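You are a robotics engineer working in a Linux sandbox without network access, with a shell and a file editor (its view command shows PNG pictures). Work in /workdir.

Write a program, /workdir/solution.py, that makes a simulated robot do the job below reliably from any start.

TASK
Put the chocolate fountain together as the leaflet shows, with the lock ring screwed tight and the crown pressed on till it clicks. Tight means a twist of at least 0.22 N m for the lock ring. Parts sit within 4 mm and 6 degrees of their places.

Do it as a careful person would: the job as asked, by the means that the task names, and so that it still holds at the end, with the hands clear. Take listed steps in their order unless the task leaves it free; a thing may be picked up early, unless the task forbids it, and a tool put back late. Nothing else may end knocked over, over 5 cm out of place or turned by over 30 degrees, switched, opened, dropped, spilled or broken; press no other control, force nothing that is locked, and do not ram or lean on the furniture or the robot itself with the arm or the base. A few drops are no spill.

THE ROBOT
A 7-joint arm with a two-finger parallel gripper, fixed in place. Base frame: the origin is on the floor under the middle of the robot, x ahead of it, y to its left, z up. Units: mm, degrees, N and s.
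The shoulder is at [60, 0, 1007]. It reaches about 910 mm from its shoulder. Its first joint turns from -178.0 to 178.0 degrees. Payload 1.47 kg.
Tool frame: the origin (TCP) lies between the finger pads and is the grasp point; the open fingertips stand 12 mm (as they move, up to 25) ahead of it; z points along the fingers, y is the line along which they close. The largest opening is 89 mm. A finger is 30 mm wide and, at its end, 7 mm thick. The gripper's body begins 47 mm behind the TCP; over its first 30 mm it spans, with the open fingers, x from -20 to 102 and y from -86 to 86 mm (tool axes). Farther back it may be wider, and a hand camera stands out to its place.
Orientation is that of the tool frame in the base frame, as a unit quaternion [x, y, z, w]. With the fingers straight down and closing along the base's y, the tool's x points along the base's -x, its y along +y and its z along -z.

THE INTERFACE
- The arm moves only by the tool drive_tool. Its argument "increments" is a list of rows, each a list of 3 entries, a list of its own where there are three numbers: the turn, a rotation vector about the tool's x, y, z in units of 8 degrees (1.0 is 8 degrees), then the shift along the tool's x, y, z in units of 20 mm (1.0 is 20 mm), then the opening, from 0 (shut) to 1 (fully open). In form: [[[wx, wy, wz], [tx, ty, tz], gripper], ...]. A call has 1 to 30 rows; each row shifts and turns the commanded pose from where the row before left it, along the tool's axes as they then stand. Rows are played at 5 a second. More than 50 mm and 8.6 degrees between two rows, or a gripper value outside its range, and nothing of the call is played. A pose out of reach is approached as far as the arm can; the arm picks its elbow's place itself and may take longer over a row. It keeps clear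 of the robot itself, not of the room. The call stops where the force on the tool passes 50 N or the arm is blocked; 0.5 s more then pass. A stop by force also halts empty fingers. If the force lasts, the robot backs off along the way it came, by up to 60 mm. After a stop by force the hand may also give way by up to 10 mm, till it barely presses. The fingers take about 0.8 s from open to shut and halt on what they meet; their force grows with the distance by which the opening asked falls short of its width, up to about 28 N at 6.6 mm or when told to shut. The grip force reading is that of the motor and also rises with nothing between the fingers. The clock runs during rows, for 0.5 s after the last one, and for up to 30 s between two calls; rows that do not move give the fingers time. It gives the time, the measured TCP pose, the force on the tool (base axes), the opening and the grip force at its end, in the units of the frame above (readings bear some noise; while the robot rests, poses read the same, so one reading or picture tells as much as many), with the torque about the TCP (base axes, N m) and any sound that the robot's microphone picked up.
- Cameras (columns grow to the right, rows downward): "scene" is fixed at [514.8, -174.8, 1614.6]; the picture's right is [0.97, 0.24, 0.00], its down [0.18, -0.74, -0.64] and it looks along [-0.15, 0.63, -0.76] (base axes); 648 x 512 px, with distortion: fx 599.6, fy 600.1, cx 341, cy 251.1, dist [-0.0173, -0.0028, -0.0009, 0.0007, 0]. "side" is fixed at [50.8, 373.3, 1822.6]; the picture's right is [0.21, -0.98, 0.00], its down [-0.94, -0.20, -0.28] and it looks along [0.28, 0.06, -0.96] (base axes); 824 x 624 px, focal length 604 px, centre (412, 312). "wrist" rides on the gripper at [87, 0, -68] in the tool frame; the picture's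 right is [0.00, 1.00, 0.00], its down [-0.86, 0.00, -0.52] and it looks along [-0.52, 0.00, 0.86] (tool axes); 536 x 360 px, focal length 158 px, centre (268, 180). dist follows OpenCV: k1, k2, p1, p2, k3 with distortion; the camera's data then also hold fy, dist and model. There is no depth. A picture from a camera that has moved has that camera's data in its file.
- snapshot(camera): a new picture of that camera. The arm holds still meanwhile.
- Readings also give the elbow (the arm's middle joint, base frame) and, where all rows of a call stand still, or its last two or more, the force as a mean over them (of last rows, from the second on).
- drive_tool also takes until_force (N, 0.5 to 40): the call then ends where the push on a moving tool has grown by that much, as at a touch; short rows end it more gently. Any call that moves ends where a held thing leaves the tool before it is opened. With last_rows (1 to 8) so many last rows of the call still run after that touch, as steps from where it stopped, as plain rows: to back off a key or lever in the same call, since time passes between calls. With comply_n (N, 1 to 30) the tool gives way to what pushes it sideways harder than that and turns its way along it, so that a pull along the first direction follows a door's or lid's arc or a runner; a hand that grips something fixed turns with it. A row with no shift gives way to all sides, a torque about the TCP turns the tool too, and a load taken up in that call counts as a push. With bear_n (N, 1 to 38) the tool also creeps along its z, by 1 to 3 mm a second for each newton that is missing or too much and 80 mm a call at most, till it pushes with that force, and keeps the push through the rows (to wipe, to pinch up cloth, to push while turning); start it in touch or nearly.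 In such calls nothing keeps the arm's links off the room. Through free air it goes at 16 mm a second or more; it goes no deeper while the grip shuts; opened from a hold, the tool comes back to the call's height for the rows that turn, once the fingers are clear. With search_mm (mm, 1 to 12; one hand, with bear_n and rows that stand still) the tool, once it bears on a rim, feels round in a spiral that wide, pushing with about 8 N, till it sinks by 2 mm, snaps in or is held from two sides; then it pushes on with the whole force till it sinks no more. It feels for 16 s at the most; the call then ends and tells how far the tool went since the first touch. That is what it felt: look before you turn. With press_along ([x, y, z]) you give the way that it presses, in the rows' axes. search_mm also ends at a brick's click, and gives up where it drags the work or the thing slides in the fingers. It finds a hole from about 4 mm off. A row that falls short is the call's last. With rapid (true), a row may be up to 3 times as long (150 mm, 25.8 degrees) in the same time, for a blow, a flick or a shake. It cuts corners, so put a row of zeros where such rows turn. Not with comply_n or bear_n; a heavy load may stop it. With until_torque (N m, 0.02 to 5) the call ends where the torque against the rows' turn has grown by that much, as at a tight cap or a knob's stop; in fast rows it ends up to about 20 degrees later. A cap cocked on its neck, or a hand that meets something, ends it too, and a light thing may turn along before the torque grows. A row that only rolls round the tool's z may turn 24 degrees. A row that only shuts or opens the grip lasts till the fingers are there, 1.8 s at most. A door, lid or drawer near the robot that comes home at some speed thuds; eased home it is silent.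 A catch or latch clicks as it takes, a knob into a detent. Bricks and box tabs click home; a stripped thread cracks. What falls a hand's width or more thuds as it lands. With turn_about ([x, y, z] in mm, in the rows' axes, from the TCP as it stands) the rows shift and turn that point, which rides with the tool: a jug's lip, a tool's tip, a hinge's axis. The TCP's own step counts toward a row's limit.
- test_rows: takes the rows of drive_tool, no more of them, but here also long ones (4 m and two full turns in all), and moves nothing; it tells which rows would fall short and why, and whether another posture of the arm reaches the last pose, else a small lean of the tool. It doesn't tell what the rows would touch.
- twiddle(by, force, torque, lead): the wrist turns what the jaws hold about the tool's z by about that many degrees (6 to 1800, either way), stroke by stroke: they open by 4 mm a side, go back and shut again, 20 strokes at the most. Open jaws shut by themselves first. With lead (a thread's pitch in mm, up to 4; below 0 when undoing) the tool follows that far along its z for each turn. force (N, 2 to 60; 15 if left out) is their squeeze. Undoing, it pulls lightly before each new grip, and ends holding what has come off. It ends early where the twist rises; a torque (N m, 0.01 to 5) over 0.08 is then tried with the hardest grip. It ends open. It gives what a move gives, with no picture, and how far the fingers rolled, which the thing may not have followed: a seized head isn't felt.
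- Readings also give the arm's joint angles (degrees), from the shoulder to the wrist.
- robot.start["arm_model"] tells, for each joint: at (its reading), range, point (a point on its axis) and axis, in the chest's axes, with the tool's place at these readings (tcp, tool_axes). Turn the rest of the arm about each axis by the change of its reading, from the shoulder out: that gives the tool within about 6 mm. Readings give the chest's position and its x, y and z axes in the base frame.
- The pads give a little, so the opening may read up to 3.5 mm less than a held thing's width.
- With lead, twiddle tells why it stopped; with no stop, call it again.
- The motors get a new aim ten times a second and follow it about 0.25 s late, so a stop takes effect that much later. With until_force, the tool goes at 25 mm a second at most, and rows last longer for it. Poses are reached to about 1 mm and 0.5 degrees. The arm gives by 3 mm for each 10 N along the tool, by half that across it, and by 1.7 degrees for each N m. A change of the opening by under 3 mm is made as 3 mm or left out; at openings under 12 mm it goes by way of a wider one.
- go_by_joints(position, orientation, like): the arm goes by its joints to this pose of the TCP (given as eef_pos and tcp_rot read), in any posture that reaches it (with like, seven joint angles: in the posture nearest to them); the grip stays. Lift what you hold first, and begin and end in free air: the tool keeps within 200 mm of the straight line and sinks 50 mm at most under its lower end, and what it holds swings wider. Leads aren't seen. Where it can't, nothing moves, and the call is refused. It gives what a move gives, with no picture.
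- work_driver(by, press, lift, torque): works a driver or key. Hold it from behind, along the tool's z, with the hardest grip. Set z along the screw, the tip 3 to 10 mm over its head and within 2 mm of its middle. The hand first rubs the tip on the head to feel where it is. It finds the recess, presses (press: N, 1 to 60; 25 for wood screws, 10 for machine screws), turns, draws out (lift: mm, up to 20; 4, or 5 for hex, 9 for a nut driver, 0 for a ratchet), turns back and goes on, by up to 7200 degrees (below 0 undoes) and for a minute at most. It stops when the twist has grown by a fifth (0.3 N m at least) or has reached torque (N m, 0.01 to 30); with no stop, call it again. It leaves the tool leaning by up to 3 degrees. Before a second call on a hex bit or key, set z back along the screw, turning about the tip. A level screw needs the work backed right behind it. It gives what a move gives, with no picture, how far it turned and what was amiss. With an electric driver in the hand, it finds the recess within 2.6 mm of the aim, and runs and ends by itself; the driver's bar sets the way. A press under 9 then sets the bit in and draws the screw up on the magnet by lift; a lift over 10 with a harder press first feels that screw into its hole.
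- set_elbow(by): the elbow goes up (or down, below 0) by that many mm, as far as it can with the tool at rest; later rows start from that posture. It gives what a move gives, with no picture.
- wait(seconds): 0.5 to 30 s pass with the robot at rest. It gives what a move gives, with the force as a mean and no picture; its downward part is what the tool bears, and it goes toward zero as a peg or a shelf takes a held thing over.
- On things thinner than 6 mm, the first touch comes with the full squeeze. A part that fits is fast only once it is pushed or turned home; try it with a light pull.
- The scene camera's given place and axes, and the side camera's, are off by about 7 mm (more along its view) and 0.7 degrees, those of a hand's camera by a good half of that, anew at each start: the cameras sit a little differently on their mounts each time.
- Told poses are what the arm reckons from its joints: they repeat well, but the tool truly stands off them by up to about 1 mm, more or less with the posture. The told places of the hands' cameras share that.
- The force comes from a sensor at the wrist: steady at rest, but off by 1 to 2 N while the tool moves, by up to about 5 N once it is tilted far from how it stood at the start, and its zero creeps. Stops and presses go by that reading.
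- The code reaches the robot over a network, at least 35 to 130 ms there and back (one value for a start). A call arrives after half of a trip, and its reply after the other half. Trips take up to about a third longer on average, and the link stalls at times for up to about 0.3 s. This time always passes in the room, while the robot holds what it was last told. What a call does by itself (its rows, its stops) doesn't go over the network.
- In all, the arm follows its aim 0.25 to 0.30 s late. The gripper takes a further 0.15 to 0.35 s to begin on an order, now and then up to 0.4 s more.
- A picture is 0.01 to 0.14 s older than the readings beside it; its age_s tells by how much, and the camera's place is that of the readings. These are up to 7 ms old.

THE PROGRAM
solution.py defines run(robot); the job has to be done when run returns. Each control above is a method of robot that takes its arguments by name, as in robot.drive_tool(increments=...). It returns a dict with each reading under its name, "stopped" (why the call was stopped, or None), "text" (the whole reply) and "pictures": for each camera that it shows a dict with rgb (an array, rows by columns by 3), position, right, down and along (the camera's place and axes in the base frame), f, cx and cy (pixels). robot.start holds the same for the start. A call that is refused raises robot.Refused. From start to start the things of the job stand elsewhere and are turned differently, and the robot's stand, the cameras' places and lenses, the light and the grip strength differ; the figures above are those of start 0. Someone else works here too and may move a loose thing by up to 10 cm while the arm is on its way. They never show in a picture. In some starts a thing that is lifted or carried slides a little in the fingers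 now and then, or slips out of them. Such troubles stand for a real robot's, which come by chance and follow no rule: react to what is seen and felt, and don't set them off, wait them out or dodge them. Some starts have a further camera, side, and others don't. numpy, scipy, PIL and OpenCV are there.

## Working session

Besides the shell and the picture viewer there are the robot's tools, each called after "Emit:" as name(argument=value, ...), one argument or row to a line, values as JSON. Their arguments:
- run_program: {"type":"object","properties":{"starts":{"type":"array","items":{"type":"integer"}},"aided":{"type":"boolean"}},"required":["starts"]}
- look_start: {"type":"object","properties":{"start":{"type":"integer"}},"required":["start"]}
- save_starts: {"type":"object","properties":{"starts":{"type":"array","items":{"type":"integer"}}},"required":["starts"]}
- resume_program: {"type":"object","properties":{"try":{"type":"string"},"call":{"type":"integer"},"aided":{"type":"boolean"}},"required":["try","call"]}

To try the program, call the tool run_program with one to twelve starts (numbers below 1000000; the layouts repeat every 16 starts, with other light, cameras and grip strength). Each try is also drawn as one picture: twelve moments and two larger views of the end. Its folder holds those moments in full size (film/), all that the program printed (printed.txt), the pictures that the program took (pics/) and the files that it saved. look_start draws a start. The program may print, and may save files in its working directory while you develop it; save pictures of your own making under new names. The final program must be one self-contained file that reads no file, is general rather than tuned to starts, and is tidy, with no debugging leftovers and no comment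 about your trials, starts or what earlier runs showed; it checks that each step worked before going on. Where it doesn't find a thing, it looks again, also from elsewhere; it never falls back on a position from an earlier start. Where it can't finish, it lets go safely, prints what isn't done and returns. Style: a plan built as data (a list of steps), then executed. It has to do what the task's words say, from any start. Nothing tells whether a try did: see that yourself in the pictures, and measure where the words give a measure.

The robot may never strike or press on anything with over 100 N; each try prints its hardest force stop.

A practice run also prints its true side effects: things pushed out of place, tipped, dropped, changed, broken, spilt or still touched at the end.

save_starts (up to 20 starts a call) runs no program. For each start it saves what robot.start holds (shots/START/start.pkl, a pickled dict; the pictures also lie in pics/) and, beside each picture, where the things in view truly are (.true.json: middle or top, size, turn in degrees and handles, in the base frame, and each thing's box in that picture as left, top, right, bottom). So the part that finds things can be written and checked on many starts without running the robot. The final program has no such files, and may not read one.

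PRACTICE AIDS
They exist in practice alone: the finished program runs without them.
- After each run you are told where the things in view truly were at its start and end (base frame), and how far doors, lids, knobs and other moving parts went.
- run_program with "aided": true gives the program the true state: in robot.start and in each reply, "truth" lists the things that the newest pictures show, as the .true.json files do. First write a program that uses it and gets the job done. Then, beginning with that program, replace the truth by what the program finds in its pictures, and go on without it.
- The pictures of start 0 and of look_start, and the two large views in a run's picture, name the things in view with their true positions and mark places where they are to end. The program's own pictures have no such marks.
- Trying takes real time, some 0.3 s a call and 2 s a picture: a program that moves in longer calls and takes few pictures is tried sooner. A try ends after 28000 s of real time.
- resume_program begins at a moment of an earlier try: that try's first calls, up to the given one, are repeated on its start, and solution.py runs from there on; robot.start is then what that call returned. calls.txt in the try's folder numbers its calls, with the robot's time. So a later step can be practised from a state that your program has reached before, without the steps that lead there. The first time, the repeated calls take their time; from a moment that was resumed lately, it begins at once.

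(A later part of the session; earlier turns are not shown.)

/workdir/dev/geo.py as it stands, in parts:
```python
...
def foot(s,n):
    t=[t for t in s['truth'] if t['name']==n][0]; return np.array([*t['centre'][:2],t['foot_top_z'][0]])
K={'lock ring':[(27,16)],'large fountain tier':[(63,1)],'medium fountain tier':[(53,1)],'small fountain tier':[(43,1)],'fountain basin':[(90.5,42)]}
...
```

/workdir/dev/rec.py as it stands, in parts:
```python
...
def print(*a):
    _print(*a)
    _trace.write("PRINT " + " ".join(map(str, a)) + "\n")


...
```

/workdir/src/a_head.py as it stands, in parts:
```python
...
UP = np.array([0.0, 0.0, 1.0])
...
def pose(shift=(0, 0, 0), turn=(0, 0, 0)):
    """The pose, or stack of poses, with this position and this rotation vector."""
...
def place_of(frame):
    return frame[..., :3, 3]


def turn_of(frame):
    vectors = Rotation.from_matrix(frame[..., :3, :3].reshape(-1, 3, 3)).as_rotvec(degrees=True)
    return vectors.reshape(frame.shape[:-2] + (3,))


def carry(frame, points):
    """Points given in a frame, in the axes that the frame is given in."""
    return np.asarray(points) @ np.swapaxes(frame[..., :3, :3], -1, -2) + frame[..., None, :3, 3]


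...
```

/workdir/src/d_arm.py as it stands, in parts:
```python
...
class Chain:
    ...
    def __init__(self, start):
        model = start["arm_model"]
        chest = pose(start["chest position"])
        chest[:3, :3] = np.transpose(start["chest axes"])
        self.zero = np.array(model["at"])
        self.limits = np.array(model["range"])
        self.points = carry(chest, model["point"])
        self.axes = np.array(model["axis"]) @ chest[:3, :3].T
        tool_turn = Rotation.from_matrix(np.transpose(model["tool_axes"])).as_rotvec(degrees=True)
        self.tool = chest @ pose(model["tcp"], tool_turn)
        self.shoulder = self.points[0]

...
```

Emit:
run_program(
  starts=[0,2,3,4,5,7,11,12,14,15],
  aided=true,
)

```text
start 0: the program ran to its end; ended at 27 s after 18 calls; force stops 0; side effects: none; picture: runs/004_start0/film.png
truly, at the start (base frame, mm): chocolate fountain base middle [479.0, 516.0, 804.0], turned -164.0 degrees; fountain basin middle [243.0, 753.0, 782.0], turned 31.0 degrees; fountain tower middle [122.0, 639.0, 828.0], turned -38.0 degrees; auger middle [640.0, 420.0, 841.0], turned -47.0 degrees; large fountain tier middle [702.0, 321.0, 777.0], turned -47.0 degrees; medium fountain tier middle [594.0, 208.0, 777.0], turned -47.0 degrees; small fountain tier middle [541.0, 322.0, 777.0], turned -47.0 degrees; lock ring middle [252.0, 539.0, 769.0], turned -38.0 degrees; fountain crown middle [187.0, 589.0, 774.0], turned -38.0 degrees
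truly, at the end (base frame, mm): chocolate fountain base middle [479.0, 516.0, 804.0], turned -164.0 degrees; fountain basin middle [243.0, 753.0, 782.0], turned 31.0 degrees; fountain tower middle [122.0, 639.0, 828.0], turned -38.0 degrees; auger middle [640.0, 420.0, 841.0], turned -47.0 degrees; large fountain tier middle [702.0, 321.0, 777.0], turned -47.0 degrees; medium fountain tier middle [594.0, 208.0, 777.0], turned -47.0 degrees; small fountain tier middle [541.0, 322.0, 777.0], turned -47.0 degrees; lock ring middle [252.0, 539.0, 769.0], turned -38.0 degrees; fountain crown middle [187.0, 589.0, 774.0], turned -38.0 degrees; fountain tier tray middle [618.0, 297.0, 778.0], turned -47.0 degrees; chocolate fountain leaflet middle [643.0, 714.0, 888.0], turned -45.0 degrees
[343.71183471 528.99960769 755.        ] 61.79004273187778

start 2: the program ran to its end; ended at 26 s after 18 calls; force stops 0; side effects: none; picture: runs/004_start2/film.png
truly, at the start (base frame, mm): chocolate fountain base middle [458.0, 81.0, 804.0], turned 118.0 degrees; fountain basin middle [502.0, 409.0, 782.0], turned 2.0 degrees; fountain tower middle [338.0, 434.0, 828.0], turned -87.0 degrees; auger middle [551.0, -136.0, 841.0], turned -95.0 degrees; large fountain tier middle [519.0, -249.0, 777.0], turned -95.0 degrees; medium fountain tier middle [363.0, -244.0, 777.0], turned -95.0 degrees; small fountain tier middle [412.0, -128.0, 777.0], turned -95.0 degrees; lock ring middle [345.0, 270.0, 769.0], turned -87.0 degrees; fountain crown middle [341.0, 352.0, 774.0], turned -87.0 degrees; fountain tier tray middle [445.0, -201.0, 778.0], turned -95.0 degrees; chocolate fountain leaflet middle [760.0, 100.0, 888.0], turned -90.0 degrees
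truly, at the end (base frame, mm): chocolate fountain base middle [458.0, 81.0, 804.0], turned 118.0 degrees; fountain basin middle [502.0, 409.0, 782.0], turned 2.0 degrees; fountain tower middle [338.0, 434.0, 828.0], turned -87.0 degrees; auger middle [551.0, -136.0, 841.0], turned -95.0 degrees; large fountain tier middle [519.0, -249.0, 777.0], turned -95.0 degrees; medium fountain tier middle [363.0, -244.0, 777.0], turned -95.0 degrees; small fountain tier middle [412.0, -128.0, 777.0], turned -95.0 degrees; lock ring middle [345.0, 270.0, 769.0], turned -87.0 degrees; fountain crown middle [341.0, 352.0, 774.0], turned -87.0 degrees; fountain tier tray middle [445.0, -201.0, 778.0], turned -95.0 degrees; chocolate fountain leaflet middle [760.0, 100.0, 888.0], turned -90.0 degrees
[406.48815125  88.35740855 755.        ] 14.3217697098459

start 3: the program ran to its end; ended at 27 s after 18 calls; force stops 0; side effects: none; picture: runs/004_start3/film.png
truly, at the start (base frame, mm): chocolate fountain base middle [395.0, 341.0, 804.0], turned -98.0 degrees; fountain basin middle [220.0, 552.0, 782.0], turned -38.0 degrees; fountain tower middle [54.0, 472.0, 828.0], turned -38.0 degrees; auger middle [574.0, 255.0, 841.0], turned -35.0 degrees; large fountain tier middle [656.0, 172.0, 777.0], turned -35.0 degrees; medium fountain tier middle [575.0, 38.0, 777.0], turned -35.0 degrees; small fountain tier middle [498.0, 137.0, 777.0], turned -35.0 degrees; lock ring middle [184.0, 372.0, 769.0], turned -38.0 degrees; fountain crown middle [119.0, 422.0, 774.0], turned -38.0 degrees; fountain tier tray middle [579.0, 130.0, 778.0], turned -35.0 degrees
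truly, at the end (base frame, mm): chocolate fountain base middle [395.0, 341.0, 804.0], turned -98.0 degrees; fountain basin middle [220.0, 552.0, 782.0], turned -38.0 degrees; fountain tower middle [54.0, 472.0, 828.0], turned -38.0 degrees; auger middle [574.0, 255.0, 841.0], turned -35.0 degrees; large fountain tier middle [656.0, 172.0, 777.0], turned -35.0 degrees; medium fountain tier middle [575.0, 38.0, 777.0], turned -35.0 degrees; small fountain tier middle [498.0, 137.0, 777.0], turned -35.0 degrees; lock ring middle [184.0, 372.0, 769.0], turned -38.0 degrees; fountain crown middle [119.0, 422.0, 774.0], turned -38.0 degrees; fountain tier tray middle [579.0, 130.0, 778.0], turned -35.0 degrees; chocolate fountain leaflet middle [608.0, 537.0, 888.0], turned -45.0 degrees
[469.74983876 236.87455292 755.        ] 30.009422949698738

start 4: the program ran to its end; ended at 25 s after 18 calls; force stops 0; side effects: none; picture: runs/004_start4/film.png
truly, at the start (base frame, mm): chocolate fountain base middle [443.0, 514.0, 804.0], turned -67.0 degrees; fountain basin middle [240.0, 756.0, 782.0], turned -62.0 degrees; fountain tower middle [80.0, 677.0, 828.0], turned -45.0 degrees; auger middle [610.0, 430.0, 841.0], turned -41.0 degrees; large fountain tier middle [682.0, 338.0, 777.0], turned -41.0 degrees; medium fountain tier middle [587.0, 214.0, 777.0], turned -41.0 degrees; small fountain tier middle [522.0, 321.0, 777.0], turned -41.0 degrees; lock ring middle [196.0, 561.0, 769.0], turned -45.0 degrees; fountain crown middle [138.0, 619.0, 774.0], turned -45.0 degrees; fountain basin tray middle [216.0, 696.0, 763.0], turned -45.0 degrees
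truly, at the end (base frame, mm): chocolate fountain base middle [443.0, 514.0, 804.0], turned -67.0 degrees; fountain basin middle [240.0, 756.0, 782.0], turned -62.0 degrees; fountain tower middle [80.0, 677.0, 828.0], turned -45.0 degrees; auger middle [610.0, 430.0, 841.0], turned -41.0 degrees; large fountain tier middle [682.0, 338.0, 777.0], turned -41.0 degrees; medium fountain tier middle [587.0, 214.0, 777.0], turned -41.0 degrees; small fountain tier middle [522.0, 321.0, 777.0], turned -41.0 degrees; lock ring middle [196.0, 561.0, 769.0], turned -45.0 degrees; fountain crown middle [138.0, 619.0, 774.0], turned -45.0 degrees; fountain tier tray middle [601.0, 306.0, 778.0], turned -41.0 degrees; chocolate fountain leaflet middle [643.0, 714.0, 888.0], turned -45.0 degrees
[448.61324186 599.16693668 755.        ] 57.039722619151014

start 5: the program ran to its end; ended at 27 s after 18 calls; force stops 0; side effects: none; picture: runs/004_start5/film.png
truly, at the start (base frame, mm): chocolate fountain base middle [416.0, 346.0, 804.0], turned 56.0 degrees; fountain basin middle [235.0, 619.0, 782.0], turned -47.0 degrees; fountain tower middle [58.0, 568.0, 828.0], turned -47.0 degrees; auger middle [650.0, 295.0, 841.0], turned -53.0 degrees; large fountain tier middle [703.0, 190.0, 777.0], turned -53.0 degrees; medium fountain tier middle [585.0, 88.0, 777.0], turned -53.0 degrees; small fountain tier middle [542.0, 206.0, 777.0], turned -53.0 degrees; lock ring middle [169.0, 447.0, 769.0], turned -47.0 degrees; fountain crown middle [114.0, 507.0, 774.0], turned -47.0 degrees; chocolate fountain leaflet middle [643.0, 573.0, 888.0], turned -45.0 degrees; fountain basin tray middle [195.0, 582.0, 763.0], turned -47.0 degrees
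truly, at the end (base frame, mm): chocolate fountain base middle [416.0, 346.0, 804.0], turned 56.0 degrees; fountain basin middle [235.0, 619.0, 782.0], turned -47.0 degrees; fountain tower middle [58.0, 568.0, 828.0], turned -47.0 degrees; auger middle [650.0, 295.0, 841.0], turned -53.0 degrees; large fountain tier middle [703.0, 190.0, 777.0], turned -53.0 degrees; medium fountain tier middle [585.0, 88.0, 777.0], turned -53.0 degrees; small fountain tier middle [542.0, 206.0, 777.0], turned -53.0 degrees; lock ring middle [169.0, 447.0, 769.0], turned -47.0 degrees; fountain crown middle [114.0, 507.0, 774.0], turned -47.0 degrees; fountain tier tray middle [616.0, 175.0, 778.0], turned -53.0 degrees; chocolate fountain leaflet middle [643.0, 573.0, 888.0], turned -45.0 degrees; pink bakery box right front ear middle [481.0, 195.0, 516.0], turned to -0.0 degrees (shut 90.0, open 0.0)
truly, parts that move: pink bakery box left front ear turns from 90 (shut) to 0 (open) degrees: -0 at the start, -0 to -0 on the way, -0 at the end; pink bakery box right front ear turns from 90 (shut) to 0 (open) degrees: -0 at the start, -0 to -0 on the way, -0 at the end
[462.99145653 511.30880693 755.        ] 51.75781654186642

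start 7: the program ran to its end; ended at 27 s after 18 calls; force stops 0; side effects: none; picture: runs/004_start7/film.png
truly, at the start (base frame, mm): chocolate fountain base middle [391.0, 263.0, 804.0], turned -169.0 degrees; fountain basin middle [217.0, 553.0, 782.0], turned -48.0 degrees; fountain tower middle [39.0, 503.0, 828.0], turned -48.0 degrees; auger middle [606.0, 223.0, 841.0], turned -46.0 degrees; large fountain tier middle [670.0, 125.0, 777.0], turned -46.0 degrees; medium fountain tier middle [566.0, 9.0, 777.0], turned -46.0 degrees; small fountain tier middle [509.0, 121.0, 777.0], turned -46.0 degrees; lock ring middle [150.0, 381.0, 769.0], turned -48.0 degrees; fountain crown middle [94.0, 442.0, 774.0], turned -48.0 degrees; fountain tier tray middle [586.0, 99.0, 778.0], turned -46.0 degrees
truly, at the end (base frame, mm): chocolate fountain base middle [391.0, 263.0, 804.0], turned -169.0 degrees; fountain basin middle [217.0, 553.0, 782.0], turned -48.0 degrees; fountain tower middle [39.0, 503.0, 828.0], turned -48.0 degrees; auger middle [606.0, 223.0, 841.0], turned -46.0 degrees; large fountain tier middle [670.0, 125.0, 777.0], turned -46.0 degrees; medium fountain tier middle [566.0, 9.0, 777.0], turned -46.0 degrees; small fountain tier middle [509.0, 121.0, 777.0], turned -46.0 degrees; lock ring middle [150.0, 381.0, 769.0], turned -48.0 degrees; fountain crown middle [94.0, 442.0, 774.0], turned -48.0 degrees; fountain tier tray middle [586.0, 99.0, 778.0], turned -46.0 degrees; chocolate fountain leaflet middle [608.0, 537.0, 888.0], turned -45.0 degrees
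[519.1409204  263.29895167 755.        ] 29.841936170056794

start 11: the program ran to its end; ended at 26 s after 18 calls; force stops 0; side effects: none; picture: runs/004_start11/film.png
truly, at the start (base frame, mm): chocolate fountain base middle [332.0, 354.0, 804.0], turned -174.0 degrees; fountain basin middle [200.0, 543.0, 782.0], turned 136.0 degrees; fountain tower middle [14.0, 547.0, 828.0], turned -48.0 degrees; auger middle [546.0, 266.0, 841.0], turned -34.0 degrees; large fountain tier middle [629.0, 183.0, 777.0], turned -34.0 degrees; medium fountain tier middle [549.0, 48.0, 777.0], turned -34.0 degrees; small fountain tier middle [472.0, 147.0, 777.0], turned -34.0 degrees; lock ring middle [123.0, 425.0, 769.0], turned -48.0 degrees; fountain crown middle [68.0, 486.0, 774.0], turned -48.0 degrees; fountain basin tray middle [150.0, 559.0, 763.0], turned -48.0 degrees
truly, at the end (base frame, mm): chocolate fountain base middle [332.0, 354.0, 804.0], turned -174.0 degrees; fountain basin middle [200.0, 543.0, 782.0], turned 136.0 degrees; fountain tower middle [14.0, 547.0, 828.0], turned -48.0 degrees; auger middle [546.0, 266.0, 841.0], turned -34.0 degrees; large fountain tier middle [629.0, 183.0, 777.0], turned -34.0 degrees; medium fountain tier middle [549.0, 48.0, 777.0], turned -34.0 degrees; small fountain tier middle [472.0, 147.0, 777.0], turned -34.0 degrees; lock ring middle [123.0, 425.0, 769.0], turned -48.0 degrees; fountain crown middle [68.0, 486.0, 774.0], turned -48.0 degrees; fountain tier tray middle [552.0, 141.0, 778.0], turned -34.0 degrees; chocolate fountain leaflet middle [568.0, 562.0, 888.0], turned -43.0 degrees
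[298.14526193 328.50457559 755.        ] 54.04365514952407

start 12: the program ran to its end; ended at 25 s after 18 calls; force stops 0; side effects: none; picture: runs/004_start12/film.png
truly, at the start (base frame, mm): chocolate fountain base middle [493.0, -66.0, 804.0], turned 50.0 degrees; fountain basin middle [493.0, 276.0, 782.0], turned -86.0 degrees; fountain tower middle [324.0, 347.0, 828.0], turned -86.0 degrees; auger middle [554.0, -269.0, 841.0], turned -90.0 degrees; large fountain tier middle [532.0, -384.0, 777.0], turned -90.0 degrees; medium fountain tier middle [376.0, -394.0, 777.0], turned -90.0 degrees; small fountain tier middle [414.0, -274.0, 777.0], turned -90.0 degrees; lock ring middle [334.0, 183.0, 769.0], turned -86.0 degrees; fountain crown middle [329.0, 265.0, 774.0], turned -86.0 degrees; fountain tier tray middle [454.0, -344.0, 778.0], turned -90.0 degrees
truly, at the end (base frame, mm): chocolate fountain base middle [493.0, -66.0, 804.0], turned 50.0 degrees; fountain basin middle [493.0, 276.0, 782.0], turned -86.0 degrees; fountain tower middle [324.0, 347.0, 828.0], turned -86.0 degrees; auger middle [554.0, -269.0, 841.0], turned -90.0 degrees; large fountain tier middle [532.0, -384.0, 777.0], turned -90.0 degrees; medium fountain tier middle [376.0, -394.0, 777.0], turned -90.0 degrees; small fountain tier middle [414.0, -274.0, 777.0], turned -90.0 degrees; lock ring middle [334.0, 183.0, 769.0], turned -86.0 degrees; fountain crown middle [329.0, 265.0, 774.0], turned -86.0 degrees; fountain tier tray middle [454.0, -344.0, 778.0], turned -90.0 degrees; chocolate fountain leaflet middle [761.0, -53.0, 888.0], turned -90.0 degrees
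[537.85342774  -0.32497586 755.        ] -0.029840314734517478

start 14: the program ran to its end; ended at 28 s after 18 calls; force stops 0; side effects: none; picture: runs/004_start14/film.png
truly, at the start (base frame, mm): chocolate fountain base middle [378.0, 461.0, 804.0], turned -80.0 degrees; fountain basin middle [169.0, 684.0, 782.0], turned -55.0 degrees; fountain tower middle [-13.0, 658.0, 828.0], turned -55.0 degrees; auger middle [556.0, 357.0, 841.0], turned -43.0 degrees; large fountain tier middle [625.0, 262.0, 777.0], turned -43.0 degrees; medium fountain tier middle [525.0, 142.0, 777.0], turned -43.0 degrees; small fountain tier middle [464.0, 252.0, 777.0], turned -43.0 degrees; lock ring middle [80.0, 522.0, 769.0], turned -55.0 degrees; fountain crown middle [33.0, 590.0, 774.0], turned -55.0 degrees; fountain tier tray middle [542.0, 233.0, 778.0], turned -43.0 degrees
truly, at the end (base frame, mm): chocolate fountain base middle [378.0, 461.0, 804.0], turned -80.0 degrees; fountain basin middle [169.0, 684.0, 782.0], turned -55.0 degrees; fountain tower middle [-13.0, 658.0, 828.0], turned -55.0 degrees; auger middle [556.0, 357.0, 841.0], turned -43.0 degrees; large fountain tier middle [625.0, 262.0, 777.0], turned -43.0 degrees; medium fountain tier middle [525.0, 142.0, 777.0], turned -43.0 degrees; small fountain tier middle [464.0, 252.0, 777.0], turned -43.0 degrees; lock ring middle [80.0, 522.0, 769.0], turned -55.0 degrees; fountain crown middle [33.0, 590.0, 774.0], turned -55.0 degrees; fountain tier tray middle [542.0, 233.0, 778.0], turned -43.0 degrees; chocolate fountain leaflet middle [573.0, 643.0, 888.0], turned -45.0 degrees
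[430.04830603 348.05942421 755.        ] 43.22968240779484

start 15: the program ran to its end; ended at 26 s after 18 calls; force stops 0; side effects: none; picture: runs/004_start15/film.png
truly, at the start (base frame, mm): chocolate fountain base middle [374.0, 549.0, 804.0], turned -24.0 degrees; fountain basin middle [211.0, 707.0, 782.0], turned 139.0 degrees; fountain tower middle [18.0, 676.0, 828.0], turned -47.0 degrees; auger middle [592.0, 417.0, 841.0], turned -53.0 degrees; large fountain tier middle [644.0, 312.0, 777.0], turned -53.0 degrees; medium fountain tier middle [526.0, 210.0, 777.0], turned -53.0 degrees; small fountain tier middle [483.0, 328.0, 777.0], turned -53.0 degrees; lock ring middle [129.0, 555.0, 769.0], turned -47.0 degrees; fountain crown middle [74.0, 616.0, 774.0], turned -47.0 degrees; fountain basin tray middle [155.0, 690.0, 763.0], turned -47.0 degrees
truly, at the end (base frame, mm): chocolate fountain base middle [374.0, 549.0, 804.0], turned -24.0 degrees; fountain basin middle [211.0, 707.0, 782.0], turned 139.0 degrees; fountain tower middle [18.0, 676.0, 828.0], turned -47.0 degrees; auger middle [592.0, 417.0, 841.0], turned -53.0 degrees; large fountain tier middle [644.0, 312.0, 777.0], turned -53.0 degrees; medium fountain tier middle [526.0, 210.0, 777.0], turned -53.0 degrees; small fountain tier middle [483.0, 328.0, 777.0], turned -53.0 degrees; lock ring middle [129.0, 555.0, 769.0], turned -47.0 degrees; fountain crown middle [74.0, 616.0, 774.0], turned -47.0 degrees; fountain tier tray middle [557.0, 297.0, 778.0], turned -53.0 degrees; chocolate fountain leaflet middle [576.0, 708.0, 888.0], turned -46.0 degrees
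[320.95232544 535.98901574 755.        ] 64.03613245831451
```

```bash
cd /workdir; cut -c1-220 runs/004_start2/trace.txt | head -14; python3 -c "
import pickle,cv2,numpy as np
rows=[];F=[]
for s in (0,12):
    L=pickle.load(open(f'runs/004_start{s}/log.pkl','rb'))
    P=[r['pictures']['wrist']['rgb'][:,:,::-1] for n,k,r in L if n=='snapshot']
    rows.append(np.hstack(P[:3]))
m=np.mean(P,0).astype(np.uint8)
rows.append(cv2.resize(m[200:,:],None,fx=3,fy=3,interpolation=cv2.INTER_CUBIC))
cv2.imwrite('tmp/a.png',np.vstack(rows))
"
```

```text
PRINT [406.48815125  88.35740855 755.        ] 14.3217697098459
#1 go_by n0  t4.8 p[477.8, -101.9, 1060.3] F[-0.2, -0.3, -0.2] T[0.03, -0.03, 0.0] w88.7 g0.0 
   > [-24.6 -27.9  16.4 136.4 -15.2  48.   48.3]
#2 drive n1  t5.6 p[478.3, -102.1, 1029.4] F[0.0, -0.2, -0.1] T[0.02, 0.0, -0.01] w88.7 g0.0 
#3 snapshot taken
   > [-25.2 -26.7  17.3 140.4 -16.7  43.1  50.6]
#4 drive n8  t7.8 p[476.2, 107.4, 1030.5] F[-0.5, -0.1, -0.1] T[0.02, -0.06, 0.0] w88.7 g0.0 
#5 snapshot taken
   > [ 11.3 -30.1   2.9 146.1   2.9  33.9  -2.1]
#6 drive n8  t10.1 p[379.1, 288.9, 1029.4] F[-0.3, 0.1, 0.4] T[-0.01, -0.03, -0.01] w88.7 g0.1 
#7 snapshot taken
   > [ 45.7 -25.6 -10.3 139.9  22.   44.6 -54.5]
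#8 set_e n0 {'by': 150} t11.0 p[378.9, 289.2, 1030.6] F[-0.5, 0.3, 0.1] T[-0.04, -0.05, -0.03] w88.7 g0.1 out of reach, approached as far as the arm can: row 1
   > [ 45.7 -25.7 -10.3 139.8  22.   44.7 -54.3]
```

View /workdir/tmp/a.png

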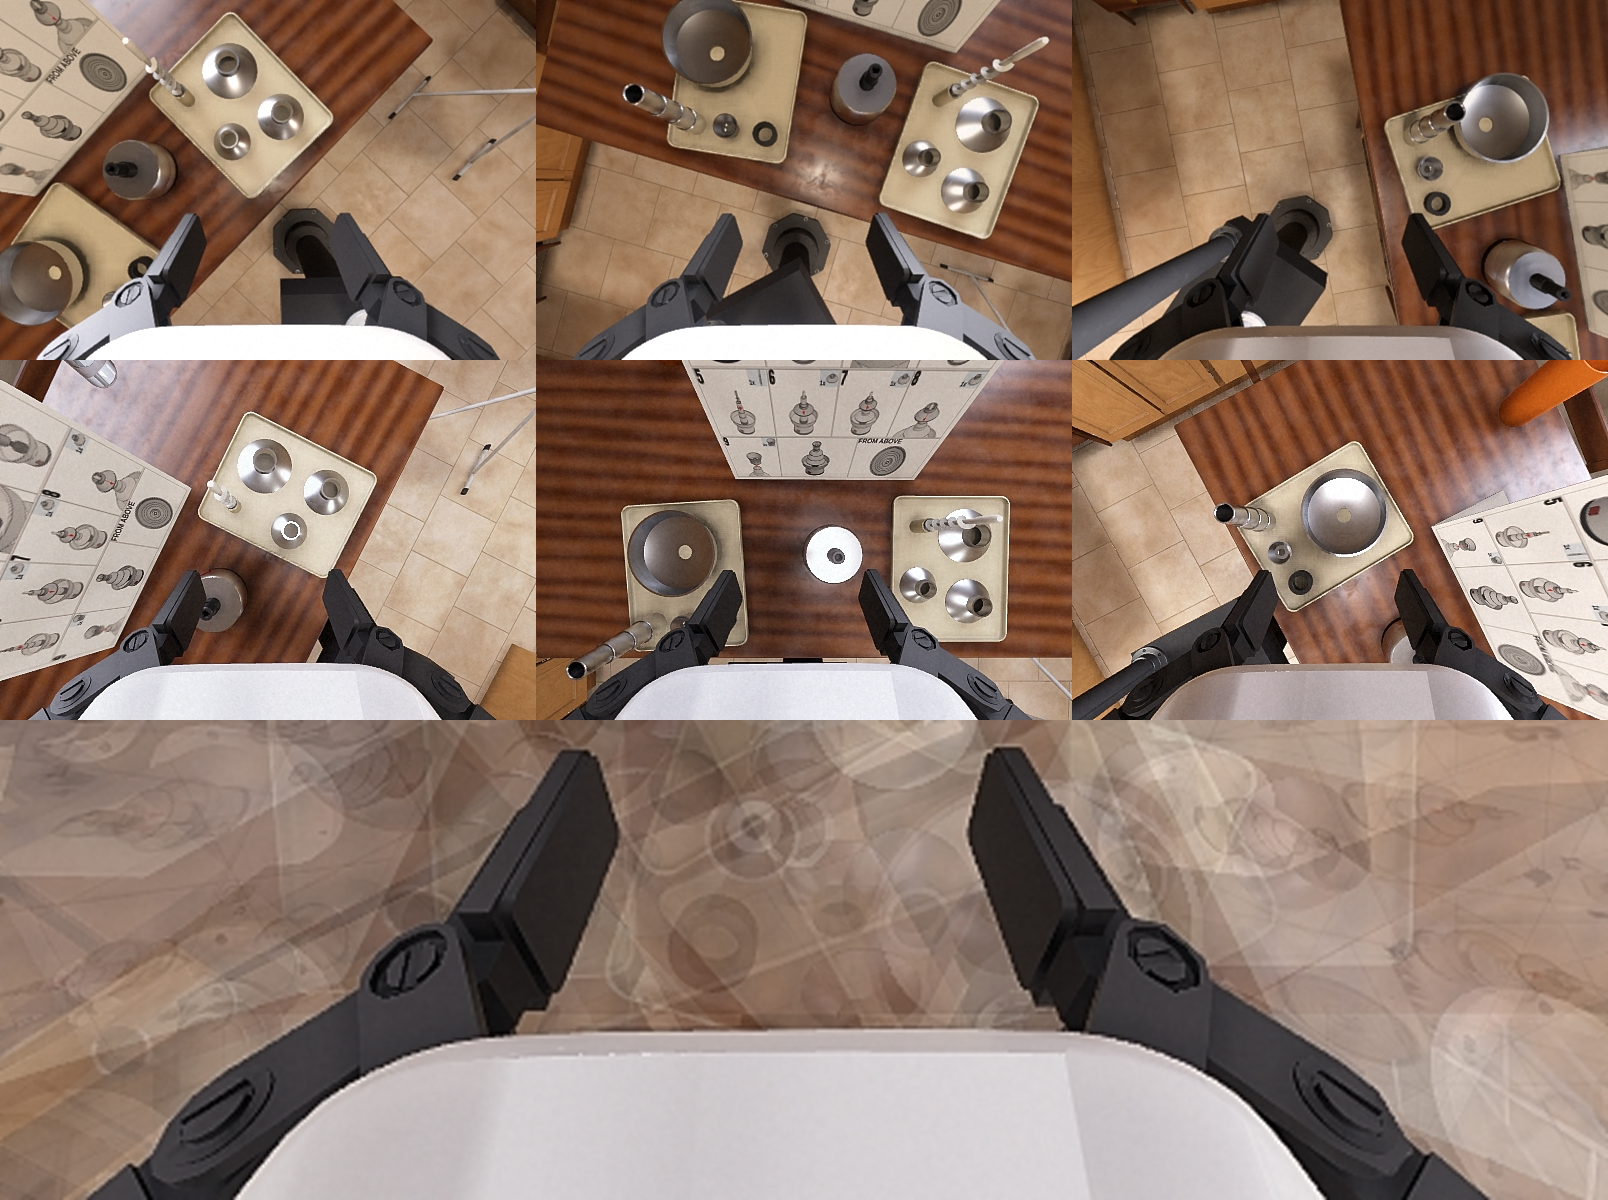

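```bash
cd /workdir; cat > src/b_parts.py <<'EOF'
# ------------------------------------------------------------------------ parts and gripper

@dataclass(frozen=True, eq=False)
class Part:
    """A body of revolution about its z axis, with its foot at z = 0."""

    name: str
    outline: tuple      # corners (radius, z) of its cross-section
    circles: tuple      # those (radius, z) that show as edges in a picture
    flanks: tuple = ()  # cylinders (radius, from z, to z) whose sides show as edges

    @property
    def radius(self):
        return max(r for r, _ in self.outline)

    @property
    def height(self):
        return max(z for _, z in self.outline)

    def hides(self, points, eye):
        """Which of the points this body hides from the eye."""
        corner = np.array(self.outline, float)
        r0, z0 = corner.T
        dr, dz = (np.roll(corner, -1, 0) - corner).T
        dz = np.where(dz == 0, 0.01, dz)
        ray = eye - points
        length = norm(ray, axis=1, keepdims=True)
        ray = ray / length
        wall, widening = r0 + dr / dz * (points[:, 2:] - z0), dr / dz * ray[:, 2:]
        a = (ray[:, :2] ** 2).sum(1)[:, None] - widening ** 2
        b = (ray[:, :2] * points[:, :2]).sum(1)[:, None] - wall * widening
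        c = (points[:, :2] ** 2).sum(1)[:, None] - wall ** 2
        with np.errstate(invalid="ignore", divide="ignore"):
            along = (np.multiply.outer([-1, 1], np.sqrt(b * b - a * c)) - b) / a
            share = (points[:, 2:] + along * ray[:, 2:] - z0) / dz
        return ((along > 1.2) & (along < length) & (share >= 0) & (share <= 1)).any((0, 2))

    def edges(self, eye):
        """Points on the edges that the eye sees, and the edges' directions there."""
        points, ways = [], []
        for r, z in self.circles:
            angle = np.linspace(0, 2 * np.pi, int(10 * r ** 0.5), endpoint=False)
            points.append(np.c_[r * np.cos(angle), r * np.sin(angle), z + 0 * angle])
            ways.append(np.c_[-np.sin(angle), np.cos(angle), 0 * angle])
        for (r, low, high), side in product(self.flanks, (-1, 1)):
            if norm(eye[:2]) > r + 10:
                angle = np.arctan2(eye[1], eye[0]) + side * np.arccos(r / norm(eye[:2]))
                z = np.arange(low, high, 2.5)[:, None]
                points.append([r * np.cos(angle), r * np.sin(angle), 0] + z * UP)
                ways.append(UP + 0 * z)
        points, ways = np.vstack(points), np.vstack(ways)
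        seen = ~self.hides(points, eye)
        return points[seen], ways[seen]

    def distance(self, points):
        """How far points are from the surface."""
        corner = np.array(self.outline, float)
        side = np.roll(corner, -1, 0) - corner
        offset = np.stack([norm(points[..., :2], axis=-1), points[..., 2]], -1)[..., None, :] - corner
        share = np.clip((offset * side).sum(-1) / (side * side).sum(-1), 0, 1)
        return norm(offset - share[..., None] * side, axis=-1).min(-1)


def tier(name, bore, radius):
    collar = bore + 3.5
    return Part(name,
                ((bore, 17), (radius - 3, 0), (radius, 0), (radius, 2), (collar, 20), (collar, 32),
                 (bore, 32)),
                ((radius, 1.7), (collar, 32), (bore, 32), (bore, 17)))


BASE = Part("base",
            ((0, 0), (65, 0), (65, 7), (62, 50), (57, 58), (16, 58), (16, 76), (13, 76), (13, 95),
             (11, 98), (7, 98), (5, 96), (5, 84), (0, 84)),
            ((57.2, 58), (12.2, 97), (15.5, 76)),
            ((16, 60, 75), (13, 78, 95)))
BASIN = Part("basin",
             ((16.75, 0), (40, 0), (85, 15), (90.5, 42), (87.5, 42), (81.75, 17.5), (16.75, 4)),
             ((90.5, 42), (87.5, 42), (81.75, 17.5), (16.75, 4)))
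RING = Part("lock ring",
            ((17, 0), (27, 0), (27, 16), (17, 16)),
            ((26.75, 16), (17, 16), (26.75, 0), (17, 0)))
TOWER = Part("tower",
             ((13.5, 0), (25, 0), (25, 38), (22, 38), (22, 68), (19, 68), (19, 98), (16, 98),
              (16, 134), (13.5, 134)),
             ((14, 133.3), (25, 0), (25, 37), (22, 67), (19, 97)),
             ((25, 3, 36), (22, 40, 66), (19, 70, 96), (16, 100, 132)))
AUGER = Part("auger",
             ((0, 0), (4.5, 0), (4.5, 20), (12, 20), (12, 114), (4.5, 114), (4.5, 128), (6, 132),
              (6, 157), (4, 160), (0, 160)),
             ((4.2, 160),),
             ((6, 132, 157), (12, 50, 112)))
LARGE_TIER = tier("large tier", 22.5, 63)
MEDIUM_TIER = tier("medium tier", 19.5, 53)
SMALL_TIER = tier("small tier", 16.5, 43)
CROWN = Part("crown",
             ((16.5, 0), (19.5, 0), (19.5, 12), (27, 27), (24.5, 27), (15.5, 13.5), (7, 13.5),
              (7, 10), (16.5, 10)),
             ((27, 27), (24.5, 27), (15.5, 13.5), (7.2, 12)))
PARTS = (BASE, BASIN, LARGE_TIER, MEDIUM_TIER, SMALL_TIER, RING, CROWN, TOWER, AUGER)

TABLE_HEIGHT = 755.0  # nominal; the survey measures it
TRAY_FLOOR = 6.0      # above the table
FULL_OPENING = 88.8


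def fingertip(width):
    """How far ahead of the TCP the fingers end at this opening: they swing on 55 mm links."""
    return np.sqrt(55 ** 2 - (width / 2 - 8.94) ** 2) - 30.04


def gripper_boxes(width):
    """Corners of boxes round what the hand camera sees of the gripper, in the tool's frame."""
    y, z = width / 2, fingertip(width)
    spans = [((-15, 15), (y, y + 8), (z - 40, z)),
             ((-15, 15), (y + 1, y + 33), (z - 68, z - 42)),
             ((-12, 12), (y + 20, 88), (-90, z - 50)),
             ((-21, 21), (0, 55), (-80, -47))]
    return [np.array(list(product(*span))) * (1, side, 1) for span in spans for side in (-1, 1)]


# Edges of the open gripper that stand out against the room: (from, to) in the tool's frame.
GRIPPER_EDGES = (((-15, 44.4, -22), (-15, 44.4, 7)),
                 ((-10, 44.4, 12), (10, 44.4, 12)),
                 ((14, 46, 11), (14, 49.5, 11)),
                 ((15, 51, -1), (15, 51, 8)),
                 ((19, 0, -47), (19, 24, -47)))


EOF
cat > src/c_vision.py <<'EOF'
# ------------------------------------------------------------------------------------ vision

def camera_pose(picture):
    axes = np.transpose([picture["right"], picture["down"], picture["along"]])
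    return pose(picture["position"], Rotation.from_matrix(axes).as_rotvec(degrees=True))


class View:
    """A picture of the hand camera, with the tool's pose and the camera's pose on the tool."""

    def __init__(self, picture, tool, mount, width):
        self.tool, self.mount, self.width = tool, mount, width
        self.focal = picture["f"]
        self.centre = np.array([picture["cx"], picture["cy"]]) - 0.5
        self.rgb = picture["rgb"]
        tones = cv2.GaussianBlur(np.sqrt(self.rgb.astype(np.float32) + 8), (0, 0), 0.5)
        self.slopes = [cv2.Scharr(tones, -1, 1, 0) / 32, cv2.Scharr(tones, -1, 0, 1) / 32]
        self.blind = np.zeros(self.rgb.shape[:2], np.uint8)
        for box in gripper_boxes(width):
            corners = self.pixels(carry(inv(mount), box)).round().astype(np.int32)
            cv2.fillConvexPoly(self.blind, cv2.convexHull(corners), 1)
        self.blind = cv2.dilate(self.blind, np.ones((5, 5)), borderValue=1)

    @property
    def camera(self):
        return self.tool @ self.mount

    def pixels(self, points):
        return points[..., :2] / np.maximum(points[..., 2:], 5) * self.focal + self.centre

    def project(self, frame, points, ways):
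        """Pixels and normals of edge points, whose frame is given in the camera's axes."""
        pixels = self.pixels(carry(frame, points))
        way = self.pixels(carry(frame, points + 0.1 * ways)) - pixels
        return pixels, way[..., ::-1] * (1, -1) / (norm(way, axis=-1, keepdims=True) + 1e-9)

    def read(self, image, pixels, outside=0):
        grid = pixels.reshape(-1, *pixels.shape[-2:]).astype(np.float32)
        values = cv2.remap(image, grid, None, cv2.INTER_LINEAR, borderValue=outside)
        return values.reshape(pixels.shape[:-1] + image.shape[2:])

    def shows(self, pixels):
        return self.read(self.blind, pixels, outside=1) == 0

    def contrast(self, pixels, normals):
        """How much faster the colour changes along the normals than across them."""
        du, dv = (self.read(slope, pixels) for slope in self.slopes)
        nu, nv = normals[..., :1].astype(np.float32), normals[..., 1:].astype(np.float32)
        return norm(du * nu + dv * nv, axis=-1) - norm(du * nv - dv * nu, axis=-1)

    def evidence(self, frame, points, ways):
        """From -1 to 1 for each edge point: how clearly the picture has that edge."""
        pixels, normals = self.project(frame, points, ways)
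        contrast = self.contrast(pixels, normals)
        return contrast / (np.abs(contrast) + 0.2)

    def nearest_edges(self, pixels, normals, reach):
        """How far along each normal the picture has an edge, and how far to trust it."""
        offsets = np.arange(-reach - 0.5, reach + 0.6, 0.5)
        contrast = self.contrast(pixels[:, None] + offsets[:, None] * normals[:, None], normals[:, None])
        left, middle, right = contrast[:, :-2], contrast[:, 1:-1], contrast[:, 2:]
        peaks = np.where((middle >= left) & (middle > right), np.maximum(middle, 0), 0)
        pick = np.arange(len(pixels)), (peaks * np.exp(-(offsets[1:-1] / reach) ** 2)).argmax(1)
        bend = np.maximum(2 * middle[pick] - left[pick] - right[pick], 1e-6)
        fine = np.clip(0.25 * (right[pick] - left[pick]) / bend, -0.25, 0.25)
        return offsets[1:-1][pick[1]] + fine, peaks[pick] ** 2 / (peaks[pick] ** 2 + 0.15 ** 2)

    def edges_of(self, part, frame, others=()):
        """The edge points of a part at this pose that neither others nor the gripper hide."""
        eye = place_of(self.camera)
        points, ways = part.edges(carry(inv(frame), [eye])[0])
        world = carry(frame, points)
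        seen = self.shows(self.pixels(carry(inv(self.camera), world)))
        for other, where in others:
            if other is not part:
                seen &= ~other.hides(carry(inv(where), world), carry(inv(where), [eye])[0])
        return points[seen], ways[seen]


def fit(sights, spread, reaches=(2.5, 1.5, 1.5, 1.0)):
    """The small corrections that lay model edges on the pictures' edges.

    A sight is (view, points, ways, frame), where frame(corrections) gives the points' frame in
    the camera's axes.  Each correction is held toward zero with its spread.
    """
    spread = np.asarray(spread, float)
    sights = [sight for sight in sights if len(sight[1]) >= 5]
    values = np.zeros(len(spread))
    for reach in reaches if sights else ():
        slopes, offsets, trusts = [], [], []
        for view, points, ways, frame in sights:
            pixels, normals = view.project(frame(values), points, ways)
            nudged = view.pixels(carry(frame(values + 0.01 * np.eye(len(values))), points))
            offset, trust = view.nearest_edges(pixels, normals, reach)
            slopes.append(((nudged - pixels) * normals).sum(-1).T / 0.01)
            offsets.append(offset)
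            trusts.append(trust)
        slope, offset, trust = np.vstack(slopes), np.hstack(offsets), np.hstack(trusts)
        change = np.zeros(len(spread))
        for scale in (reach, reach / 2, reach / 3):
            weighted = slope.T * (2 * trust / (1 + ((offset - slope @ change) / scale) ** 2))
            change = np.linalg.solve(weighted @ slope + np.diag(spread ** -2),
                                     weighted @ offset - values / spread ** 2)
        values = values + change
    return values


def gripper_edges():
    share = np.linspace(0, 1, 10)[:, None]
    ends = [np.array(edge) * (1, side, 1) for edge in GRIPPER_EDGES for side in (-1, 1)]
    return (np.vstack([a + share * (b - a) for a, b in ends]),
            np.vstack([0 * share + (b - a) / norm(b - a) for a, b in ends]))


EOF
cat > dev/off.py <<'EOF'
import sys,pickle,glob,time
src=''.join(open(f).read() for f in sorted(glob.glob('/workdir/src/[a-z]_*.py')))
exec(compile(src,'sol','exec'))
np.set_printoptions(suppress=True,linewidth=200,precision=2)
def dbg(*a): pass
NAMES={'chocolate fountain base':BASE,'fountain basin':BASIN,'fountain tower':TOWER,'auger':AUGER,'large fountain tier':LARGE_TIER,'medium fountain tier':MEDIUM_TIER,'small fountain tier':SMALL_TIER,'lock ring':RING,'fountain crown':CROWN}
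def truth_of(r): return {NAMES[t['name']]:pose([*t['centre'][:2],t['foot_top_z'][0]]) for t in r.get('truth',[]) if t['name'] in NAMES}
def load(path):
    L=pickle.load(open(path+'/log.pkl','rb')); st=L[0][2]
    told=inv(pose(st['eef_pos'],Rotation.from_quat(st['tcp_rot']).as_rotvec(degrees=True)))@camera_pose(st['pictures']['wrist'])
    out=[];w=st['width'];last=st
    for i,(n,k,r) in enumerate(L):
        if 'width' in r: w=r['width'];last=r
        if n=='snapshot' and k['camera']=='wrist':
            p=r['pictures']['wrist']; out.append(dict(i=i,pic=p,tool=camera_pose(p)@inv(told),w=w,truth=truth_of(r),last=last))
    return st,told,out
def overlay(view,things,z=3,box=None,col=(0,255,0)):
    im=cv2.resize(view.rgb[:,:,::-1],None,fx=z,fy=z,interpolation=cv2.INTER_CUBIC)
    for part,fr in things:
        P,W=view.edges_of(part,fr,things)
        for u,v in (view.pixels(carry(inv(view.camera)@fr,P))+.5)*z-.5: cv2.circle(im,(int(u*16),int(v*16)),14,col,-1,cv2.LINE_AA,4)
    if box: im=im[box[1]*z:box[3]*z,box[0]*z:box[2]*z]
    return im
EOF
cat > dev/cal.py <<'EOF'
exec(open('/workdir/dev/off.py').read())
ALL=[];GE=[]
for path in sorted(glob.glob('runs/004_*')):
    st,told,shots=load(path); T=truth_of(st); mount=told
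    parts=[p for p in PARTS if p not in (AUGER,TOWER)]
    for reaches in ((6,4,3),(2.5,1.5,1.5,1)):
        V=[View(s['pic'],s['tool'],mount,s['w']) for s in shots]
        n=len(parts)
        def fr(v,j,k,p): return lambda x: inv(pose(x[...,6+3*n+3*j:9+3*n+3*j])@v.camera@pose(x[...,:3],x[...,3:6]))@T[p]@pose(x[...,6+3*k:9+3*k])
        S=[(v,*v.edges_of(p,T[p],T.items()),fr(v,j,k,p)) for j,v in enumerate(V) for k,p in enumerate(parts)]
        x=fit(S,[8]*3+[1]*3+[.5,.5,.01]*n+[.4]*3*len(V),reaches); mount=mount@pose(x[:3],x[3:6])
    d=inv(told)@mount
    V=[View(s['pic'],pose(x[6+3*n+3*j:9+3*n+3*j])@s['tool'],mount,s['w']) for j,s in enumerate(shots)]
    for k,p in enumerate(parts): T[p]=T[p]@pose(x[6+3*k:9+3*k])
    P,W=gripper_edges(); o=np.median([v.nearest_edges(*v.project(inv(mount),P,W),4)[0] for v in V],0).reshape(10,10)
    lasts=[inv(pose(s['last']['eef_pos'],Rotation.from_quat(s['last']['tcp_rot']).as_rotvec(degrees=True)))@s['tool'] for s in shots]
    print(path[9:],place_of(told),place_of(mount),turn_of(d),'view off',np.abs(x[6+3*n:]).max().round(2),'grip',np.median(o,1),'rd',np.abs(place_of(np.array(lasts))).max().round(2))
    GE.append(np.median(o,1)); ALL.append((V,T))
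print(np.mean(GE,0),np.std(GE,0))
pickle.dump([([(v.tool,v.mount) for v in V],{p.name:f for p,f in T.items()}) for V,T in ALL],open('tmp/cal004.pkl','wb'))
for p in PARTS:
    out=[]
    for r,z in p.circles:
        q=Part('',p.outline,((r,z),))
        S=[]
        for V,T in ALL:
            for v in V[3:]:
                if norm(place_of(v.camera)-place_of(T[p]))>400: continue
                try: e=v.edges_of(q,T[p],[t for t in T.items() if t[0] is not p])
                except Exception: continue
                def f(x,v=v,F=T[p]):
                    M=pose(x[...,1:2]*UP); M[...,0,0]=M[...,1,1]=1+x[...,0]/r; return inv(v.camera)@F@M
                S.append((v,*e,f))
        x=fit(S,[3,3],(1.5,1.5,1,1,1)); out.append('(%.1f,%.1f)->(%.2f,%.2f)'%(r,z,r+x[0],z+x[1]))
    print(p.name,*out)
V,T=ALL[0]
cv2.imwrite('tmp/a.png',np.vstack([np.hstack([overlay(V[i],list(T.items()),3,(120,20,420,250)) for i in (3,6)]) for V,T in (ALL[0],ALL[2])]))
EOF
time python3 dev/cal.py
```

```text
start0 [ 87.6   0.3 -68. ] [ 86.12   1.31 -64.54] [-0.03 -0.16  0.44] view off 0.82 grip [ 0.44 -2.42  0.33 -2.56 -2.15  1.17  1.76 -3.36  2.3  -2.7 ] rd 2.17
start11 [ 85.7   1.1 -68.1] [ 78.86   1.   -61.71] [ 0.35 -0.02  0.12] view off 0.79 grip [-1.16 -0.6   0.89 -2.64  1.28 -1.73 -0.69 -0.57 -1.73  0.82] rd 2.29
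start12 [ 87.57  -0.86 -68.27] [ 87.78   1.1  -70.71] [0.26 0.29 0.19] view off 0.73 grip [ 2.33  0.9   2.21  0.65 -1.72  1.69  3.46 -0.31 -2.37  2.15] rd 2.4
start14 [ 87.   -0.9 -68.2] [ 87.05   0.74 -72.68] [-0.63  0.22  0.32] view off 1.09 grip [ 2.58  0.61  2.65  0.51 -1.37  1.66  0.78 -0.47 -2.37  2.2 ] rd 2.27
start15 [ 85.7  -0.7 -68.1] [ 85.32  -4.95 -63.28] [ 0.22 -0.38 -0.35] view off 0.88 grip [ 2.04  2.13  2.48  1.42  0.45  0.72  2.51  1.51  1.06 -0.79] rd 1.71
start2 [ 87.57   0.59 -68.18] [ 92.89   2.21 -67.31] [ 0.03  0.04 -0.21] view off 0.87 grip [ 0.45 -2.48  0.99 -2.76 -0.77  1.05  1.06 -2.69  3.17 -3.3 ] rd 2.13
start3 [ 85.1   0.6 -63.7] [ 90.62  -0.72 -77.07] [ 0.06  0.03 -0.39] view off 0.56 grip [-0.12 -2.26 -0.01 -2.18 -1.65  1.6   0.95 -2.84 -3.78  3.93] rd 2.48
start4 [ 87.2   1.  -68.3] [ 92.52   2.19 -72.87] [-0.09  0.21 -0.02] view off 0.66 grip [-0.66 -2.73 -0.26 -3.12 -1.    0.05  0.05 -3.15 -0.13 -0.  ] rd 2.05
start5 [ 87.6   0.1 -68.1] [ 89.2   -1.4  -75.49] [ 0.06 -0.32  0.53] view off 0.9 grip [ 0.89 -1.84  0.18 -1.55 -2.36  2.33  1.92 -2.64 -0.69  0.48] rd 1.98
start7 [ 86.    -0.97 -68.1 ] [ 87.66  -0.35 -63.39] [-0.37  0.23  0.5 ] view off 0.9 grip [ 2.86  1.32  0.69 -0.4   0.89 -0.59  2.53  1.74  0.43 -0.79] rd 2.29
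[ 0.96 -0.74  1.01 -1.27 -0.84  0.79  1.43 -1.28 -0.41  0.2 ] [1.34 1.74 1.01 1.58 1.22 1.17 1.19 1.82 2.1  2.12]
base (57.2,58.0)->(57.33,58.49) (12.2,97.0)->(12.17,96.35) (15.5,76.0)->(15.46,77.07)
basin (90.5,42.0)->(91.89,41.79) (87.5,42.0)->(87.28,42.21) (81.8,17.5)->(81.55,17.76) (16.8,4.0)->(16.26,1.88)
large tier (63.0,1.7)->(63.04,1.43) (26.0,32.0)->(26.10,32.09) (22.5,32.0)->(22.06,32.45) (22.5,17.0)->(23.19,15.32)
medium tier (53.0,1.7)->(52.92,1.73) (23.0,32.0)->(23.25,32.52) (19.5,32.0)->(18.95,32.46) (19.5,17.0)->(20.48,15.15)
small tier (43.0,1.7)->(42.99,1.83) (20.0,32.0)->(20.35,32.02) (16.5,32.0)->(15.70,33.02) (16.5,17.0)->(16.44,16.33)
lock ring (26.8,16.0)->(26.75,15.39) (17.0,16.0)->(16.49,14.98) (26.8,0.0)->(26.23,-0.19) (17.0,0.0)->(16.54,1.23)
crown (27.0,27.0)->(27.54,27.27) (24.5,27.0)->(24.10,26.93) (15.5,13.5)->(15.84,13.63) (7.2,12.0)->(7.12,10.52)
tower (14.0,133.3)->(14.55,134.08) (25.0,0.0)->(23.16,-2.97) (25.0,37.0)->(24.86,38.06) (22.0,67.0)->(21.48,68.72) (19.0,97.0)->(18.23,97.33)
auger (4.2,160.0)->(4.03,160.48)
real	0m6.143s
user	0m9.261s
sys	0m0.526s
```

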